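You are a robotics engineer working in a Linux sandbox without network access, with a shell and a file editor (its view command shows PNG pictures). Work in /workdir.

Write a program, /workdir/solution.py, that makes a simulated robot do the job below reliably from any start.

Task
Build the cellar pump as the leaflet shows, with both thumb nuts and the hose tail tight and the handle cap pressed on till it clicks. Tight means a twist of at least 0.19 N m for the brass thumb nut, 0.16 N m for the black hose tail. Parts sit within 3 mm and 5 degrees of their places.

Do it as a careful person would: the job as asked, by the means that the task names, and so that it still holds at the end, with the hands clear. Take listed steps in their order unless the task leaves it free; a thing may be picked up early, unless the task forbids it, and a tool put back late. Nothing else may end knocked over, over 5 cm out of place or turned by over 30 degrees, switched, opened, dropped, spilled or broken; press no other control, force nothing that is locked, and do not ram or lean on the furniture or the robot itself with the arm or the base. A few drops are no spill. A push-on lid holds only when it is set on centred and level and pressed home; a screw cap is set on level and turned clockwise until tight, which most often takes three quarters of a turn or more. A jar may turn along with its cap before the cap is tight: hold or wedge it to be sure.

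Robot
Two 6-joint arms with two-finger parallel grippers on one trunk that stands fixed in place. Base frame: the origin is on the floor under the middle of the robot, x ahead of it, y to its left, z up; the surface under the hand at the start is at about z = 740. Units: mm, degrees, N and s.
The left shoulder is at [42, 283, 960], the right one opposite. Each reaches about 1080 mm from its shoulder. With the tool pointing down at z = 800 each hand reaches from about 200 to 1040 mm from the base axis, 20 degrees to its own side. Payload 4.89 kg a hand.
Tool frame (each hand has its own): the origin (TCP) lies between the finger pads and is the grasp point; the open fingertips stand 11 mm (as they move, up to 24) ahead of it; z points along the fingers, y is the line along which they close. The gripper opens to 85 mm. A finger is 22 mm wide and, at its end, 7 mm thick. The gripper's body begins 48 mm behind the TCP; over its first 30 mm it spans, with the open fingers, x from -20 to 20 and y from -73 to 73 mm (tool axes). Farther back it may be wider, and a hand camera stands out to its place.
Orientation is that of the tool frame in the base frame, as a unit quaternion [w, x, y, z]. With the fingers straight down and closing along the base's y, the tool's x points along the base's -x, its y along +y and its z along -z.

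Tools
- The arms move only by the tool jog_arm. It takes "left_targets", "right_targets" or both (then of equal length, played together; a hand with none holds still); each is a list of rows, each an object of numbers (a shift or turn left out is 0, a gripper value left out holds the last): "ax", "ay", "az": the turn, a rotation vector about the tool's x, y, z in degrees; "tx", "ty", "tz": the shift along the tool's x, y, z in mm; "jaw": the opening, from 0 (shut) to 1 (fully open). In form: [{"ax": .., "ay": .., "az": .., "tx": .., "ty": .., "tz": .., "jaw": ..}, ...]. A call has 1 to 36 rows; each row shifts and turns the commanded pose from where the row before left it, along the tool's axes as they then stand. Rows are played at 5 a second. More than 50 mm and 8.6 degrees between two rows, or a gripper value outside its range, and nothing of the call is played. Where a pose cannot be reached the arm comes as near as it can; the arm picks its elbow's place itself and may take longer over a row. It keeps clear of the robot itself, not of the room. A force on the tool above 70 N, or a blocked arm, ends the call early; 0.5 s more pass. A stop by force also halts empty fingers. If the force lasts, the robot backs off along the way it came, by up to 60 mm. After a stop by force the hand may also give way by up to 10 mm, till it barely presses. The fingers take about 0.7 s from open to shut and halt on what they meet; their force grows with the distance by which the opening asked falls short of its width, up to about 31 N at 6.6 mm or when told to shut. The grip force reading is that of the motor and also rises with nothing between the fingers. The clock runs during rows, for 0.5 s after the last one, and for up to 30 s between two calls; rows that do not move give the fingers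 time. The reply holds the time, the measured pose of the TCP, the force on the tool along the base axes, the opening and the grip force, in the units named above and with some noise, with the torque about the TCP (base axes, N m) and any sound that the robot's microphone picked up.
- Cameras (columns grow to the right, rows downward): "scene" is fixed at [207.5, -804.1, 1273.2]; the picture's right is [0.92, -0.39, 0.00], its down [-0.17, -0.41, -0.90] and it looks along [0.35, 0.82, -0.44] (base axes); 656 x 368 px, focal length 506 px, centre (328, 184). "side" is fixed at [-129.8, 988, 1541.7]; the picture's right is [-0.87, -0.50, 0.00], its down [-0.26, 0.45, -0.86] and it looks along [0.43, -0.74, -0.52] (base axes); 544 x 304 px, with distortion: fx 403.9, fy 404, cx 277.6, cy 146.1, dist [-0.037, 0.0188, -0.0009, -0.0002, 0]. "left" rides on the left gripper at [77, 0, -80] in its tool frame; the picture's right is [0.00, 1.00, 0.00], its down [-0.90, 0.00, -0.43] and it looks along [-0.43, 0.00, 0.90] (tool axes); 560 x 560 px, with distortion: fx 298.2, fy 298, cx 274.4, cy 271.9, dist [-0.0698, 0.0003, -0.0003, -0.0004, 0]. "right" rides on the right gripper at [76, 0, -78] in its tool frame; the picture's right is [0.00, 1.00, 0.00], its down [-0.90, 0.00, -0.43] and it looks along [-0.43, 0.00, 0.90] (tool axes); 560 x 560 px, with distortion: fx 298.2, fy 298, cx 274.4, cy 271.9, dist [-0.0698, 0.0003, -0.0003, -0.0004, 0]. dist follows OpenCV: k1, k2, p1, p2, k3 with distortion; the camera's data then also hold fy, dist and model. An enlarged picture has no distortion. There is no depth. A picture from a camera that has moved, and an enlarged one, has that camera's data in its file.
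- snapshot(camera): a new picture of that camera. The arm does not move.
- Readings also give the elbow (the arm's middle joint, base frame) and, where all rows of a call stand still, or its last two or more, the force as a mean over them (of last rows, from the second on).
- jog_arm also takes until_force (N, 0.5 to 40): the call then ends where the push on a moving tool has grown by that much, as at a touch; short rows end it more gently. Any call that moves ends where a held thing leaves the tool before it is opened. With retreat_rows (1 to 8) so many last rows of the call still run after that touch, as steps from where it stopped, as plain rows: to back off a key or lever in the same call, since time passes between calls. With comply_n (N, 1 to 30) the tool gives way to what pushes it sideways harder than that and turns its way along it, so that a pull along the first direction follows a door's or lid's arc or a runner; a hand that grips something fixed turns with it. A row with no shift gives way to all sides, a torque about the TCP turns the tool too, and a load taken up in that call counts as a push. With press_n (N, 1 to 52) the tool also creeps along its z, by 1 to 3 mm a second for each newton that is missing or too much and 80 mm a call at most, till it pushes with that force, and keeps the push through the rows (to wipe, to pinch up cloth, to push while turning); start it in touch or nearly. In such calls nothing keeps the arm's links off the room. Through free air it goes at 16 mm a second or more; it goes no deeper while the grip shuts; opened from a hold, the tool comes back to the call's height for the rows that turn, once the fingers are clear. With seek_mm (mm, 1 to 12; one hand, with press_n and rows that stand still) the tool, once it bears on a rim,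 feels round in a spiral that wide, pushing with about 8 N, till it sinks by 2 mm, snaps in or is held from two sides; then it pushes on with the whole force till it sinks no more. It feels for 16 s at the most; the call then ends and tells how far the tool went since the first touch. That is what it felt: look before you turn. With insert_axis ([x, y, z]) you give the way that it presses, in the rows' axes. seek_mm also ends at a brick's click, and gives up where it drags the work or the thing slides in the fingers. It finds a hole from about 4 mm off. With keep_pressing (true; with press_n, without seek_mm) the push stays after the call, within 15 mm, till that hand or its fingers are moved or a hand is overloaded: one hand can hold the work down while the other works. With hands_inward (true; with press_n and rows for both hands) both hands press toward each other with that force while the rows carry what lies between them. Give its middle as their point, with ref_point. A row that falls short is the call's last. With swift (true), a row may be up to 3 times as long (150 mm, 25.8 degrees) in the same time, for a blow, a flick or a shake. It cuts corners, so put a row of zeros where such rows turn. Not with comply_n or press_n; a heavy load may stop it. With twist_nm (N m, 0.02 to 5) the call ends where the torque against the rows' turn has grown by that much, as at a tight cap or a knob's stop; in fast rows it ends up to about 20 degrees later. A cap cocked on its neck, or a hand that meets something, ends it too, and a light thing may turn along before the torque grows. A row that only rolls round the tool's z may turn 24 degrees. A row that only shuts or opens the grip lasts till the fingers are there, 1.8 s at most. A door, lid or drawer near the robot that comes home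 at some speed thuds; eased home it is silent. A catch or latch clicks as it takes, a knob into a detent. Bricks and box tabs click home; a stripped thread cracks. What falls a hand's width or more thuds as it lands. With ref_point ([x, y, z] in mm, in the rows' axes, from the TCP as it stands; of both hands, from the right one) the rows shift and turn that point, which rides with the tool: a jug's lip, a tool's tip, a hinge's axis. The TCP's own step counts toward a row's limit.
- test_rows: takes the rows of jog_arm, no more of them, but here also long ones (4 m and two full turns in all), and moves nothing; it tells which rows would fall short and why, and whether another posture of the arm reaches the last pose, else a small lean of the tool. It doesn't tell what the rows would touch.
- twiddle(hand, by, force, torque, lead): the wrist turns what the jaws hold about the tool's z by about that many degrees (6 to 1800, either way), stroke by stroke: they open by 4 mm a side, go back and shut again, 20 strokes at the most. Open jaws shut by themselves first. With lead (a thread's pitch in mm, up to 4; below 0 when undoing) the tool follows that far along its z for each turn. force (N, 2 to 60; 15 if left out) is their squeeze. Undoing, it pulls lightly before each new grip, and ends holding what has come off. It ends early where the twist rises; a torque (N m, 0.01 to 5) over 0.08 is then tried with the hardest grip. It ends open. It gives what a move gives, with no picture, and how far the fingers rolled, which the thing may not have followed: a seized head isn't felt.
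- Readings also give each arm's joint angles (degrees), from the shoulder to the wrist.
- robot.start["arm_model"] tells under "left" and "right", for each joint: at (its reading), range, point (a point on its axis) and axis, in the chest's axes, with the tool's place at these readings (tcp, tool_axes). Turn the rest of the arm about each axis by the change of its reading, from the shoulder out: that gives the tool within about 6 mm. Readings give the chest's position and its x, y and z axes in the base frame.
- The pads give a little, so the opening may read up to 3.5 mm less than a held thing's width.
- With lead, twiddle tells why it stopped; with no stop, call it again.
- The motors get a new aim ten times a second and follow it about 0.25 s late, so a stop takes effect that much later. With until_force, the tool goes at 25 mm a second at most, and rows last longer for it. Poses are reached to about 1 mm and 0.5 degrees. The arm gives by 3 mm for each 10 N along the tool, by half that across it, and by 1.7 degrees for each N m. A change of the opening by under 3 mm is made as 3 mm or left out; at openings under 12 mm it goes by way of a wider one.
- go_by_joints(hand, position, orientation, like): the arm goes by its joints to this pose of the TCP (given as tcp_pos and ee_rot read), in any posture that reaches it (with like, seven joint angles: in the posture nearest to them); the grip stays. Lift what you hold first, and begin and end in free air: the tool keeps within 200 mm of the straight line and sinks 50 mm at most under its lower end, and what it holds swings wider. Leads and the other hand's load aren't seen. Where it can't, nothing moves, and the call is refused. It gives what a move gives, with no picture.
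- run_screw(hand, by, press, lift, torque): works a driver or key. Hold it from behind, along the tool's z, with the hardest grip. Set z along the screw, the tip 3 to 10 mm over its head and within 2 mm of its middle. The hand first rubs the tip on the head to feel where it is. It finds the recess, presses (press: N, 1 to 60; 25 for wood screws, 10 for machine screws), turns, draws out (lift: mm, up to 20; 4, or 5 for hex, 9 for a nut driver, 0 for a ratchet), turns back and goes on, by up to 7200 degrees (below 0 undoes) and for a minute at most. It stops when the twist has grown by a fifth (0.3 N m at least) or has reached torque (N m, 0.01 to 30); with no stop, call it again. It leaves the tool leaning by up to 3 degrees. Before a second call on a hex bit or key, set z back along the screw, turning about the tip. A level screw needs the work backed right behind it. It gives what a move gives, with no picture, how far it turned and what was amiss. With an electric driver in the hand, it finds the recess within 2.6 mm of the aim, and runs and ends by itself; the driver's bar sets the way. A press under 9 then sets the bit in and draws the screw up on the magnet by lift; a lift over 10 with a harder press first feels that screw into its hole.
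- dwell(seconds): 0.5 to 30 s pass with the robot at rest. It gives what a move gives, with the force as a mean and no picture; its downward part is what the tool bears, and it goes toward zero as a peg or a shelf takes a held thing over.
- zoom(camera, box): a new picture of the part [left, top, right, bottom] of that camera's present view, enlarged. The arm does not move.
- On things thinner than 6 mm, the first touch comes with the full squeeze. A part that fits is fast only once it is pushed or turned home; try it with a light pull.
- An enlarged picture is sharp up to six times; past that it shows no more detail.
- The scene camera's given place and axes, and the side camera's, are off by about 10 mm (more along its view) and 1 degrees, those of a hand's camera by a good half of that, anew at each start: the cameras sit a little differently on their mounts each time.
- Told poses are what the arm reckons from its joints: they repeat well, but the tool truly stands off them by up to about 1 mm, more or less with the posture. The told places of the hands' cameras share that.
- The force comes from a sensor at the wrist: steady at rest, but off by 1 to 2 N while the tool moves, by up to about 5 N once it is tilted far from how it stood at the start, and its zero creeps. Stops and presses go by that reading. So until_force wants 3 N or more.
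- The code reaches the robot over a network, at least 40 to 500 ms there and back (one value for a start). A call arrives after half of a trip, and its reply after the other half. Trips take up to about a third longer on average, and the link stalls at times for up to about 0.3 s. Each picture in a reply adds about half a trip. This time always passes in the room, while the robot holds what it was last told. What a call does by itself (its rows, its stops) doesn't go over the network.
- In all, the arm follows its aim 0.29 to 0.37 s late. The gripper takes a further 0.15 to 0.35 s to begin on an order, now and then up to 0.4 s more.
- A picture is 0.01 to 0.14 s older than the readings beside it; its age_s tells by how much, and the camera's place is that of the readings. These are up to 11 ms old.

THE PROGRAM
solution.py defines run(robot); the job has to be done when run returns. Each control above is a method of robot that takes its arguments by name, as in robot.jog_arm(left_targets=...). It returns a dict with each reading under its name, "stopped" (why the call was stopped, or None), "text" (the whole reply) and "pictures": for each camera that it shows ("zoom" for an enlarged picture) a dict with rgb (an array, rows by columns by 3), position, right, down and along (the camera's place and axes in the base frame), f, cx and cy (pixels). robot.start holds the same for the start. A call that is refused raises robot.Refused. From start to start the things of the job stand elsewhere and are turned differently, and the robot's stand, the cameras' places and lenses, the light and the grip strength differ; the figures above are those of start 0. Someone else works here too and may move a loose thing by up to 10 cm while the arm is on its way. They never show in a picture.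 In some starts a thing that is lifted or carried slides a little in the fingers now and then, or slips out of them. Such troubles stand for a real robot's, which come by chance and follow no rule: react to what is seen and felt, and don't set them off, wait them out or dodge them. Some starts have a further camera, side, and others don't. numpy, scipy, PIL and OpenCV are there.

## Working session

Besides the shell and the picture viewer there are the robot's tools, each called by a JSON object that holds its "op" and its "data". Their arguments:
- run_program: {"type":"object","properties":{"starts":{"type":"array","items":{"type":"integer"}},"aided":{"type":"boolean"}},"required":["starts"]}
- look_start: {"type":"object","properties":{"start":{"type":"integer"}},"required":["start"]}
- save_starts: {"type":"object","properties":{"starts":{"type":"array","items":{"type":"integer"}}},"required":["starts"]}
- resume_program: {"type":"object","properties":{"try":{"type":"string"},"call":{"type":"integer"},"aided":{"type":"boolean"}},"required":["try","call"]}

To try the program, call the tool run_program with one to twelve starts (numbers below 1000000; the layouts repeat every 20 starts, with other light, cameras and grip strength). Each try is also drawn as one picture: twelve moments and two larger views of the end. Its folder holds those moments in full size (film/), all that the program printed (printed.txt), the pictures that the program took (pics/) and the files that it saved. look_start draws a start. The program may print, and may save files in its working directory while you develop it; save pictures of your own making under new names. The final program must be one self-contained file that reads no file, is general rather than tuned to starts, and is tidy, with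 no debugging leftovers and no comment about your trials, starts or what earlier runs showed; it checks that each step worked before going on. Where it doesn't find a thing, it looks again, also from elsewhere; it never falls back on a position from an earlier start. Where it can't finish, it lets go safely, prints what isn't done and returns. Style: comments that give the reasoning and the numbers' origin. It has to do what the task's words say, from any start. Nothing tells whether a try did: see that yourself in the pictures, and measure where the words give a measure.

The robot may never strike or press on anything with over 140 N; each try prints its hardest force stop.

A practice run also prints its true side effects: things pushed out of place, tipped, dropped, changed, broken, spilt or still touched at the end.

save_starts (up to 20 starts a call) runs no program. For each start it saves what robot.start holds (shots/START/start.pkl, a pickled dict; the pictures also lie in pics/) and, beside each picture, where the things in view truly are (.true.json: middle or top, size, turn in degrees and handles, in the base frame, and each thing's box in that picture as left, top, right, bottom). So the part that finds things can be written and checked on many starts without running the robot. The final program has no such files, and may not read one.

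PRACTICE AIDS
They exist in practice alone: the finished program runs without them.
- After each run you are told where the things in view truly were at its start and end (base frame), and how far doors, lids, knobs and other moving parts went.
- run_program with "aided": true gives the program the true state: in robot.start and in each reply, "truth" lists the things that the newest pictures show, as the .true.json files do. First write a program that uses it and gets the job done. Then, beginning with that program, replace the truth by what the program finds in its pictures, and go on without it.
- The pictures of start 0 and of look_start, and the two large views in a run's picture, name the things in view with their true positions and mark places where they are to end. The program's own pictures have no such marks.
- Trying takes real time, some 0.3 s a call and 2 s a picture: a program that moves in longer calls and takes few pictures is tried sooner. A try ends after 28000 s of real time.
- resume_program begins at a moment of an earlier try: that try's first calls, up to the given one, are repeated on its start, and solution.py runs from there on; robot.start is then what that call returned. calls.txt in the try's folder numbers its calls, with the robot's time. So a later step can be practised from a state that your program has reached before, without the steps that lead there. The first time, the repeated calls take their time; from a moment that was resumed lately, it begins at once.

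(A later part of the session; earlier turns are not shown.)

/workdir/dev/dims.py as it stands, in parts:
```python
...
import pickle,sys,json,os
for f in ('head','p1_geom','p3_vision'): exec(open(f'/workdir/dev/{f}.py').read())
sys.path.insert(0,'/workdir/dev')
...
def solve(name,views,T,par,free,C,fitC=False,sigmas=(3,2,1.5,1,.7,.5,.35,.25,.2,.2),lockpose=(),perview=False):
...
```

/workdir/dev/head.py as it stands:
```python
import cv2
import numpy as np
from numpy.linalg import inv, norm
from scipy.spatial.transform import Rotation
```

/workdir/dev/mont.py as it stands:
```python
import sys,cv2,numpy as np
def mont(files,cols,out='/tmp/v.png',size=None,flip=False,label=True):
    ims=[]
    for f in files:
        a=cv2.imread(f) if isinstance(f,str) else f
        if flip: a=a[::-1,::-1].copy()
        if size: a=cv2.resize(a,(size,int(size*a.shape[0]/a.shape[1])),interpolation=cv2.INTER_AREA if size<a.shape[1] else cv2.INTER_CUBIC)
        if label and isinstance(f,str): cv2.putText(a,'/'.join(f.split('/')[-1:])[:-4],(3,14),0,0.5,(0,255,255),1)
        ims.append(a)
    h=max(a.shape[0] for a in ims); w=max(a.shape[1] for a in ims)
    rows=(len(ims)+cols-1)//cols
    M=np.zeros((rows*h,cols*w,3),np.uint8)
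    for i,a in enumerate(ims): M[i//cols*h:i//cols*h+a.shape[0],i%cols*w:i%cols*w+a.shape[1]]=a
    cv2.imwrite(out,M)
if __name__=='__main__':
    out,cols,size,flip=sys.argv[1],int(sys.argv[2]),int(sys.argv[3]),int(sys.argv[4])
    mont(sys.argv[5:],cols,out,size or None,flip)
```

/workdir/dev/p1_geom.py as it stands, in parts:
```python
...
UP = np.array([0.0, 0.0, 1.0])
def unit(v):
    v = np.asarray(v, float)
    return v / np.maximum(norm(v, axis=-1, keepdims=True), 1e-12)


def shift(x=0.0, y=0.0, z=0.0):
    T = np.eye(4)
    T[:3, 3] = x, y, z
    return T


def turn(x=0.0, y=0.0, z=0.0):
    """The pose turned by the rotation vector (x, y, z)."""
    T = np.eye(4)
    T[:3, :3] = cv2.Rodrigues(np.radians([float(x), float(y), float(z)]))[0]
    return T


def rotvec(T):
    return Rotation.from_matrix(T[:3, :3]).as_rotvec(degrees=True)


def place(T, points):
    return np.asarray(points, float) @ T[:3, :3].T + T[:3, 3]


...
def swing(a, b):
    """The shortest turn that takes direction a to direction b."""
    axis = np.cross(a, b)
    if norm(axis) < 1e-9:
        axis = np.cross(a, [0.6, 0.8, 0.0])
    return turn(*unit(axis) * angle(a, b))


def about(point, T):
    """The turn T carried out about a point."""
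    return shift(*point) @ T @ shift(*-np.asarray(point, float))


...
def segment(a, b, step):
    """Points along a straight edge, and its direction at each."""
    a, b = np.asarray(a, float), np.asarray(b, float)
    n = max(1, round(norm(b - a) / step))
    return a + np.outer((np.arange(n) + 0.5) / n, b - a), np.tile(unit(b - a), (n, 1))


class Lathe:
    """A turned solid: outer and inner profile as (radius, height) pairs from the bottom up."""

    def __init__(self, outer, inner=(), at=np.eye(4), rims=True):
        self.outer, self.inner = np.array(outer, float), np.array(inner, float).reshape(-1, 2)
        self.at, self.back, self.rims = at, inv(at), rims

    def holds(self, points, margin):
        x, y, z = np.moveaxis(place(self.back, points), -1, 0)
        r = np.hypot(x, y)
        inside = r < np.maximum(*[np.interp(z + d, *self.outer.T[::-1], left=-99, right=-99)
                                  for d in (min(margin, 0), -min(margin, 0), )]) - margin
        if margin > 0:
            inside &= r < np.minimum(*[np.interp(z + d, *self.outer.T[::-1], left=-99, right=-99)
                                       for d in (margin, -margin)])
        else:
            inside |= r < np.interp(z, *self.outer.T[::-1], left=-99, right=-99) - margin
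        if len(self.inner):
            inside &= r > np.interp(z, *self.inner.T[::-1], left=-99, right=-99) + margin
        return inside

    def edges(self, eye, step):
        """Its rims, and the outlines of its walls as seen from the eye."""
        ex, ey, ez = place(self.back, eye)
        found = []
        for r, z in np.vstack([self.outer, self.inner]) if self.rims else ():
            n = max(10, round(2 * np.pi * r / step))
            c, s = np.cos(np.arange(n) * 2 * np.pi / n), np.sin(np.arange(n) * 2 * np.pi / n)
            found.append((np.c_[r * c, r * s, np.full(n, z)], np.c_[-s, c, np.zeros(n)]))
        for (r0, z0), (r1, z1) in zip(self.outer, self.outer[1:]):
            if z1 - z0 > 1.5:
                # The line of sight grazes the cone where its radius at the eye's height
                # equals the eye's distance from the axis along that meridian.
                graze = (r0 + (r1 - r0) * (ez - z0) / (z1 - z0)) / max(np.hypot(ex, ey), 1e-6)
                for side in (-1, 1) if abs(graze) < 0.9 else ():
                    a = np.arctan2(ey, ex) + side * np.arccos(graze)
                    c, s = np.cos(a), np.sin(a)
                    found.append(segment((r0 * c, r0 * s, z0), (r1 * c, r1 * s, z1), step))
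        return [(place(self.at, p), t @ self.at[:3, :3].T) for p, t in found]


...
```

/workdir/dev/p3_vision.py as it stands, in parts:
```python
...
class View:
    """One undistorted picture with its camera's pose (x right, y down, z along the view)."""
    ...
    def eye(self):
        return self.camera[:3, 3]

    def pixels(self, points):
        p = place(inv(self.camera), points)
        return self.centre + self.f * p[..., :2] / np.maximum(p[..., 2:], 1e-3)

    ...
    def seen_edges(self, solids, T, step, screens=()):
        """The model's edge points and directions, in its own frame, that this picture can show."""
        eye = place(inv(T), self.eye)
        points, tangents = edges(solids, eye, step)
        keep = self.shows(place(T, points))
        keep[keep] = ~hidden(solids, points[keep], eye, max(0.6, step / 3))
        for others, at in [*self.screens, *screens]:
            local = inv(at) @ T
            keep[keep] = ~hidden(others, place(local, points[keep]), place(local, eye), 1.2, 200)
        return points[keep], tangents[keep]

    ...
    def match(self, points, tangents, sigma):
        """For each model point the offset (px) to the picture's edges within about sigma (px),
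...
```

View /tmp/v.png

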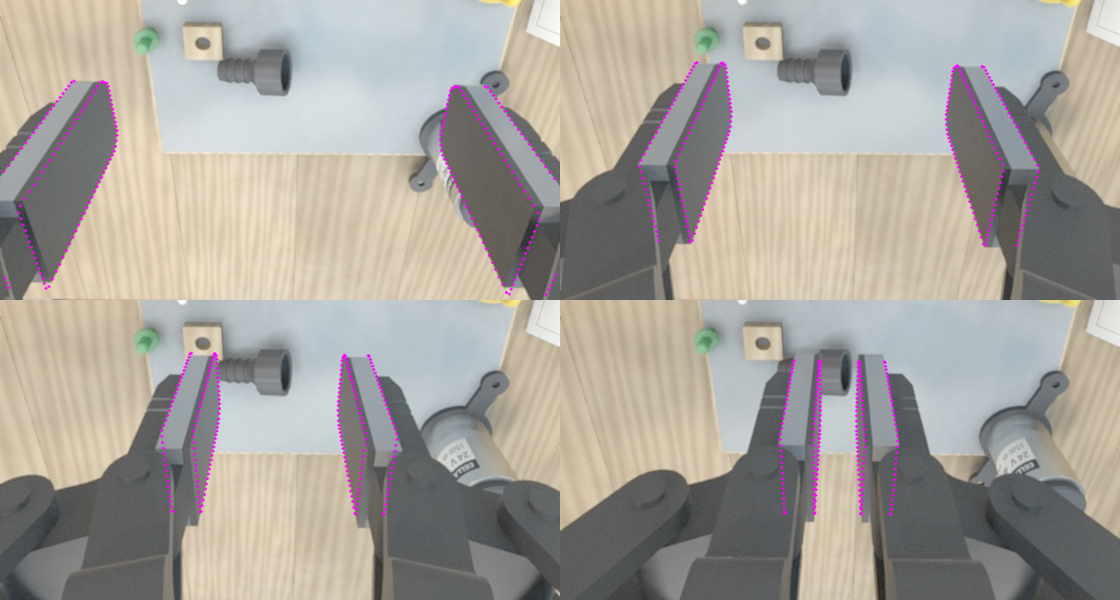

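```bash
cd /workdir && df -h . | tail -1 && mkdir -p dev/old && cp dev/p1_geom.py dev/p3_vision.py dev/old/ && sed -i "s#/workdir/dev/{f}.py#/workdir/dev/old/{f}.py#" dev/dims.py && cp dev/head.py dev/old/ && python3 - <<'EOF'
s=open('/workdir/dev/p1_geom.py').read()
s=s[:s.index('class Lathe:')]
s=s.replace("    return Rotation.from_matrix(T[:3, :3]).as_rotvec(degrees=True)\n","    return Rotation.from_matrix(T[:3, :3]).as_rotvec(degrees=True)\n")
s+='''class Lathe:
    """A turned solid: outer and inner profile as (radius, height) pairs from the bottom up."""

    CELL = 0.125  # mm to a cell of the distance table over radius and height

    def __init__(self, outer, inner=(), at=np.eye(4), rims=True):
        self.outer, self.inner = np.array(outer, float), np.array(inner, float).reshape(-1, 2)
        self.at, self.back, self.rims = at, inv(at), rims
        self.low = np.array([0.0, self.outer[0, 1] - 2])
        self.high = self.outer.max(0) + 2
        closing = self.inner[::-1] if len(self.inner) else self.outer[[-1, 0]] * [0, 1]
        section = np.zeros(((self.high - self.low) / self.CELL + 2).astype(int)[::-1], np.uint8)
        corners = (np.vstack([self.outer, closing]) - self.low) / self.CELL
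        cv2.fillPoly(section, [np.round(corners).astype(np.int32)], 1)
        out, deep = (cv2.distanceTransform(m, cv2.DIST_L2, 5) for m in (1 - section, section))
        self.table = (out - np.maximum(deep - 1, 0)) * self.CELL

    def distance(self, points):
        p = place(self.back, points)
        r, z = np.hypot(p[..., 0], p[..., 1]), p[..., 2]
        rc, zc = np.minimum(r, self.high[0]), np.clip(z, self.low[1], self.high[1])
        cell = self.table[((zc - self.low[1]) / self.CELL + 0.5).astype(int),
                          (rc / self.CELL + 0.5).astype(int)]
        return cell + np.hypot(r - rc, z - zc)

    def edges(self, eye, step):
        """Its rims, and the outlines of its walls as seen from the eye."""
        ex, ey, ez = place(self.back, eye)
        found = []
        for r, z in np.vstack([self.outer, self.inner]) if self.rims else ():
            a = np.linspace(0, 2 * np.pi, max(10, round(2 * np.pi * r / step)), endpoint=False)
            c, s = np.cos(a), np.sin(a)
            found.append((np.c_[r * c, r * s, np.full(len(a), z)], np.c_[-s, c, 0 * a]))
        for (r0, z0), (r1, z1) in zip(self.outer, self.outer[1:]):
            if z1 - z0 > 1.5:
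                # The line of sight grazes the cone where its radius at the eye's height
                # equals the eye's distance from the axis along that meridian.
                graze = (r0 + (r1 - r0) * (ez - z0) / (z1 - z0)) / max(np.hypot(ex, ey), 1e-6)
                for side in (-1, 1) if abs(graze) < 0.9 else ():
                    a = np.arctan2(ey, ex) + side * np.arccos(graze)
                    c, s = np.cos(a), np.sin(a)
                    found.append(segment((r0 * c, r0 * s, z0), (r1 * c, r1 * s, z1), step))
        return [(place(self.at, p), t @ self.at[:3, :3].T) for p, t in found]

    def skin(self, step):
        """Points all over its outside."""
        profile = np.vstack([self.outer[:1] * [0, 1], self.outer, self.outer[-1:] * [0, 1]])
        if len(self.inner):
            profile[[0, -1]] = self.inner[[0, -1]]
        rings = np.vstack([profile] + [segment(a, b, step)[0] for a, b in zip(profile, profile[1:])
                                       if norm(b - a) > step])
        return place(self.at, [(r * np.cos(a), r * np.sin(a), z) for r, z in rings
                               for a in np.linspace(0, 2 * np.pi, int(2 * np.pi * r / step) + 2)])


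class Prism:
    """A convex outline (anticlockwise) drawn up from one height to another."""

    def __init__(self, outline, low, high, at=np.eye(4), sides=None):
        self.outline, self.low, self.high = np.array(outline, float), low, high
        self.at, self.back = at, inv(at)
        self.sides = list(zip(self.outline, np.roll(self.outline, -1, 0)))
        along = unit([b - a for a, b in self.sides])
        self.normals = np.c_[along[:, 1], -along[:, 0]]
        self.offsets = (self.normals * self.outline).sum(1)
        self.shown = self.sides if sides is None else [self.sides[i] for i in sides]

    def distance(self, points):
        x, y, z = np.moveaxis(place(self.back, points), -1, 0)
        far = np.maximum(self.low - z, z - self.high)
        for (nx, ny), offset in zip(self.normals, self.offsets):
            far = np.maximum(far, x * nx + y * ny - offset)
        return far

    def edges(self, eye, step):
        found = [segment((*a, z), (*b, z), step) for z in (self.low, self.high) for a, b in self.shown]
        return [(place(self.at, p), t @ self.at[:3, :3].T) for p, t in found]

    def skin(self, step):
        """Points all over its sides."""
        rim = np.vstack([self.outline] + [segment(a, b, step)[0] for a, b in self.sides])
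        heights = np.linspace(self.low, self.high, int((self.high - self.low) / step) + 2)
        return place(self.at, [(x, y, z) for x, y in rim for z in heights])


def box(x0, x1, y0, y1, z0, z1, sides=None):
    (x0, x1), (y0, y1) = sorted((x0, x1)), sorted((y0, y1))
    return Prism([(x0, y0), (x1, y0), (x1, y1), (x0, y1)], z0, z1, sides=sides)


def tube(outer, inner, low, high, x=0.0, y=0.0):
    bore = [(inner, low), (inner, high)] if inner else ()
    return Lathe([(outer, low), (outer, high)], bore, shift(x, y))


def rod(a, b, radius):
    a, b = np.array(a, float), np.array(b, float)
    return Lathe([(radius, 0), (radius, norm(b - a))], at=shift(*a) @ swing(UP, b - a), rims=False)


def distance(solids, points):
    """About how far each point is from the nearest of the solids; below 0 inside."""
    return np.min([solid.distance(points) for solid in solids], axis=0)


def skin(solids, step):
    return np.vstack([solid.skin(step) for solid in solids])


def edges(solids, eye, step):
    found = [edge for solid in solids for edge in solid.edges(eye, step)]
    return np.vstack([p for p, _ in found]), np.vstack([t for _, t in found])


def hidden(solids, points, eye):
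    """Which points the solids hide from the eye. Each line of sight is walked in steps as long
    as the free room round it, and of 0.7 mm at least."""
    ray, left = unit(eye - points), norm(eye - points, axis=1)
    gone, blocked = np.full(len(points), 0.7), np.zeros(len(points), bool)
    live = np.arange(len(points))
    for count in range(40):
        if not len(live):
            break
        room = distance(solids, points[live] + ray[live] * gone[live, None])
        blocked[live] = room < -0.15
        gone[live] += np.maximum(room, 0.7 + 0.1 * count)
        live = live[~blocked[live] & (gone[live] < left[live])]
    return blocked
'''
open('/workdir/dev/p1_geom.py','w').write(s)

s=open('/workdir/dev/p3_vision.py').read()
s=s.replace("""        keep[keep] = ~hidden(solids, points[keep], eye, max(0.6, step / 3))
        for others, at in [*self.screens, *screens]:
            local = inv(at) @ T
            keep[keep] = ~hidden(others, place(local, points[keep]), place(local, eye), 1.2, 200)
""","""        for others, at in [(solids, T), *self.screens, *screens]:
            local = inv(at) @ T
            keep[keep] = ~hidden(others, place(local, points[keep]), place(local, eye))
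""")
s+='''

def fit(solids, T, views, reach=3.0, trust=(3.0, 3.0), screens=()):
    """Moves a model from pose T till its edges lie on those in the views.

    Edges are first sought about `reach` mm round the model's, then ever closer. `trust` tells
    how far (mm, degrees) the true pose may be from T; it holds what the views leave open.
    Gives the pose and the share of the model's edges that each view bears out."""
    start = T
    stiffness = np.repeat(1 / np.square(trust), 3)
    sigmas = np.geomspace(reach, 0.2, int(2.5 * np.log(reach / 0.2)) + 2)
    for stage, sigma in enumerate(sigmas):
        if stage % 3 == 0:
            steps = [max(0.6, 3.5 / view.scale(T[:3, 3])) for view in views]
            seen = [view.seen_edges(solids, T, step, screens) for view, step in zip(views, steps)]
            if sum(len(points) for points, _ in seen) < 12:
                return T, [0.0] * len(views)
            middle = np.vstack([points for points, _ in seen]).mean(0)
        for _ in range(3):
            pivot = place(T, middle)
            normal = np.diag(stiffness)
            pull = stiffness * np.r_[place(start, middle) - pivot, rotvec(start @ inv(T))]
            support = []
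            for view, step, (points, tangents) in zip(views, steps, seen):
                if len(points) < 6:
                    support.append(0.0)
                    continue
                points, scale = place(T, points), view.scale(pivot)
                offset, sure, slope = view.match(points, tangents @ T[:3, :3].T, max(sigma * scale, 0.9))
                rows = np.c_[slope, np.radians(np.cross(points - pivot, slope))]
                # Each 5 mm of edge counts as one measurement, good to 0.1 mm plus 0.3 px.
                weight = sure * step / 5 / ((0.1 + 0.3 * sigma) * scale + 0.3) ** 2
                normal += rows.T @ (rows * weight[:, None])
                pull += rows.T @ (weight * offset)
                support.append(float(sure.mean()))
            move = np.linalg.solve(normal, pull)
            T = shift(*move[:3]) @ about(pivot, turn(*move[3:])) @ T
    return T, support
'''
open('/workdir/dev/p3_vision.py','w').write(s)
EOF
cat > dev/p2_parts.py <<'EOF'
# ------------------------------------------------------------------ the kit
# Sizes were measured on enlarged pictures of the parts. A part's frame has its origin in the
# middle of its underside and z up its axis. On the built pump x runs along the two studs and
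# -y points along the foot's arrow, where the leaflet has the outlet and the motor's label.

STUD, OUTLET = 66.0, 68.0  # the studs' and the outlet's distance from the pump's axis
BOARD = 12.0  # the work board's thickness


class Part:
    def __init__(self, name, solids, colour, period=None):
        """period: the turn (degrees) after which it looks the same; None if it is round."""
        self.name, self.solids, self.colour, self.period = name, solids, colour, period
        self.skin = skin(solids, 4.0)
        self.height = float(self.skin[:, 2].max())
        self.middle = np.array([0.0, 0.0, self.height / 2])
        self.radius = float(norm(self.skin - self.middle, axis=1).max())


FOOT = Part('pump foot', [
    Prism([(82.7, -21.2), (82.7, 21.2), (30.5, 49.3), (-30.5, 49.3),
           (-82.7, 21.2), (-82.7, -21.2), (-30.5, -49.3), (30.5, -49.3)], 0, 9.1),
    Lathe([(24.3, 9.7), (24.3, 11.8), (22.4, 13.8)]),
    Lathe([(7, 13.8), (7, 33.8)], [(3.1, 13.8), (3.1, 32.3), (4.55, 33.8)]),
    *[tube(9, 0, 9.7, 29.4, x) for x in (-STUD, STUD)],
    *[Lathe([(3, 29.4), (3, 77), (2.2, 78)], at=shift(x)) for x in (-STUD, STUD)]], 'black', 180)
STRAINER = Part('strainer ring', [
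    Lathe([(29, 0), (29, 20)], [(26, 0), (25, 1), (25, 19), (26, 20)])], 'steel')
CASING = Part('casing', [
    Lathe([(36, 0), (36, 25.8)], [(11, 0), (11, 4.9), (25.4, 4.9), (25.4, 24.3), (26.9, 25.8)]),
    tube(15, 6.5, 0, 44, 0, -OUTLET), box(-12, 12, -58, -34, 0, 22, (1, 3)),
    *[tube(12, 3.55, 0, 25.8, x) for x in (-STUD, STUD)],
    *[box(35 * s, 58 * s, -8.9, 8.9, 0, 25.8, (0, 2)) for s in (-1, 1)]], 'yellow', 360)
SHAFT = Part('shaft', [Lathe([(3, 0), (3, 65.3), (2.3, 66)])], 'white')
IMPELLER = Part('impeller', [
    Lathe([(23.3, 0), (23.3, 2.5), (9.9, 2.5), (9.9, 43)], [(3.35, 0), (3.35, 43)])], 'red')
SEAL = Part('sealing ring', [
    Lathe([(24.8, 0), (24.8, 5), (29.4, 5), (29.4, 8)], [(21.8, 0), (21.8, 8)])], 'blue')
MOTOR = Part('motor', [
    Lathe([(33.9, 0), (33.9, 6), (27.9, 6), (27.9, 79.4), (24.8, 79.4), (24.8, 88)],
          [(12, 0), (12, 50), (0, 50), (0, 88)]),
    *[tube(12, 3.75, 0, 6, x) for x in (-STUD, STUD)],
    *[box(33 * s, 58 * s, -8.8, 8.8, 0, 6, (0, 2)) for s in (-1, 1)]], 'black', 180)
NUT = Part('thumb nut', [
    Lathe([(8, 0), (8, 5), (12.8, 5), (12.8, 16)], [(3.3, 0), (3.3, 16)])], 'brass')
POPPET = Part('valve poppet', [
    Lathe([(5.9, 0), (5.9, 11.9), (10.5, 11.9), (10.5, 14.7), (9.8, 15.4),
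           (4.9, 15.4), (4.9, 28), (3.9, 29)])], 'green')
TAIL = Part('hose tail', [
    Lathe([(19.5, 0), (19.5, 21.5), (14.9, 21.5), (9.6, 30.3), (9.6, 34), (10.8, 34), (9.4, 42.3),
           (10.8, 42.3), (9.4, 50.7), (10.8, 50.7), (9.4, 59)],
          [(15.5, 0), (15.5, 18), (7.1, 26), (7.1, 59)])], 'black')
CAP = Part('handle cap', [
    Lathe([(29.1, 0), (29.1, 11), (24.1, 16)]), rod((-12.7, 0, 38), (12.7, 0, 38), 4),
    *[rod((19 * s, 0, 16), (19 * s, 0, 32.4), 4) for s in (-1, 1)],
    *[rod((19 * s, 0, 32.4), (12.7 * s, 0, 38), 4) for s in (-1, 1)]], 'yellow', 180)

# What is glued to the work board, in the frame of the foot that stands in its nest: the board,
# the nest's four strips, the shaft's block, the low block beside it and the seal's two rails.
SHAFT_BLOCK = box(134, 166, -81, -49, 0, 26)
FIXTURES = [box(-350, 350, -120, 200, -BOARD, 0),
            *[box(-20, 20, 50 * s, 59 * s, 0, 7) for s in (-1, 1)],
            *[box(82 * s, 91 * s, -20, 20, 0, 7) for s in (-1, 1)],
            SHAFT_BLOCK, box(190, 220, -80, -50, 0, 10),
            *[box(-150 + 13 * s, -150 + 22 * s, 99, 167, 0, 9) for s in (-1, 1)]]
# The bench top, and the room that is left to the leaflet's stand and the wall behind the board.
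BENCH = [box(-1200, 1200, -600, 700, -100, -BOARD),
         Prism([(212, -BOARD), (700, -BOARD), (700, 270), (418, 270)], -270, 270,
               turn(z=90) @ turn(x=90)),
         box(-1200, 1200, 420, 700, -BOARD, 400)]


def tip_depth(gap):
    """How far the fingertips stand ahead of the TCP: they swing on links 57 mm long."""
    return float(np.sqrt(57.15 ** 2 - (gap / 2 - 5.2) ** 2) - 32.5)


@lru_cache(maxsize=None)
def gripper(gap):
    """The gripper in its tool frame at an opening of so many whole mm, as the other hand's
    camera shows it, and points all over it."""
    tip, half = tip_depth(gap), gap / 2
    knuckle = (61 + 14 * (gap / 85) ** 0.7, -65 - 0.3 * gap)
    solids = [box(-19, 19, -24, 24, -105, -49), tube(38, 0, -160, -103),
              box(62, 99, -15, 15, -120, -84), box(38, 62, -6, 6, -130, -104),
              box(-54, -29, -22, 22, -123, -85)]
    for s in (-1, 1):
        links = [(half + 1, tip - 38), (5, -80), (knuckle[0], knuckle[1] - 7), (knuckle[0], knuckle[1] + 6),
                 (half + 32, tip - 45), (half + 13, tip - 38)]
        solids += [box(-11, 11, s * half, s * (half + 7), tip - 38, tip),
                   box(-8, 8, s * (half + 7), s * (half + 13), tip - 38, tip - 6),
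                   Prism(links, -17, 17, turn(z=90 * s) @ turn(x=90))]
    return solids, skin(solids, 5.0)
EOF
sed -i 's/^import cv2$/from functools import lru_cache\n\nimport cv2/; s/^from scipy.spatial.transform import Rotation/from scipy.optimize import least_squares\nfrom scipy.spatial.transform import Rotation/' dev/head.py
cat > dev/devlib.py <<'EOF'
# dev only: load the program's parts and helpers for drawing
import pickle,sys,glob,time
sys.path.insert(0,'/workdir/dev')
from mont import mont
for f in ['/workdir/dev/head.py']+sorted(glob.glob('/workdir/dev/p[0-9]*.py')): exec(compile(open(f).read(),f,'exec'))
np.set_printoptions(precision=2,suppress=True,linewidth=170)
def load(f): return pickle.load(open(f,'rb'))
def draw(v,items,gamma=0.7,screens=()):
    a=(255*(v.rgb[:,:,::-1]/255.)**gamma).astype(np.uint8)
    for k,(solids,T) in enumerate(items):
        p,t=v.seen_edges(solids,T,max(.4,6/v.scale(T[:3,3])),screens)
        for u in v.pixels(place(T,p)): cv2.circle(a,(int(round(u[0]*4)),int(round(u[1]*4))),3,[(255,0,255),(0,255,0),(0,0,255)][k%3],-1,cv2.LINE_AA,2)
    return a
EOF
cat > /tmp/t6.py <<'EOF'
exec(open('/workdir/dev/devlib.py').read())
out=load('/workdir/dev/cal7.pkl'); D='/workdir/runs/006_start4/'; C,T,_=out['right']
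v=View(load(D+'foot_right_0.pkl'),C); t0=time.time(); T2,s=fit(FOOT.solids,shift(3,2,1)@T,[v]); print(T2[:3,3],s,time.time()-t0)
ims=[]
for i in (0,1,2,3):
    v=View(load(D+f'tail_{i}.pkl'),C); T0=shift(638,-232,769)@turn(z=185)@turn(y=104)@shift(0,0,-29.5)
    t0=time.time(); T2,s=fit(TAIL.solids,T0,[v],3,(3,6)); print(place(T2,TAIL.middle),T2[:3,2],s,time.time()-t0)
    if i in(0,2): ims.append(draw(v,[(TAIL.solids,T2)]))
v=View(load(D+'foot_right_1.pkl'),C)
p=load('/workdir/shots/4/start.pkl')['pictures']['right']
K=np.array([[p['f'],0,p['cx']-.5],[0,p['fy'],p['cy']-.5],[0,0,1]]); p['rgb']=cv2.undistort(p['rgb'],K,p['dist'])
v=View(p,C); ims.append(draw(v,[(FIXTURES,T),(BENCH[1:2],T)]))
pic=load('/workdir/runs/005_start4/grip_34.pkl'); v=View(pic,out['left'][0]); ims.append(draw(v,[(gripper(34)[0],shift(660.1,-99.2,999.7)@turn(z=-90)@turn(y=180))],.5))
mont(ims,2,size=480)
EOF
python3 /tmp/t6.py
```

```text
/dev/vda        252G  1.8G   80G   3% /
[660.67   4.17 754.12] [0.7180511613730214] 0.08619570732116699
[ 638.17 -233.32  771.11] [-0.96 -0.14 -0.24] [0.5444972607019548] 0.09752368927001953
[ 637.57 -232.57  772.3 ] [-0.96 -0.14 -0.24] [0.45615106332601135] 0.1053624153137207
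[ 635.83 -232.23  769.67] [-0.96 -0.14 -0.26] [0.34417042997149067] 0.104705810546875
[ 634.53 -232.16  769.84] [-0.96 -0.14 -0.25] [0.4497240810915925] 0.06583309173583984
```

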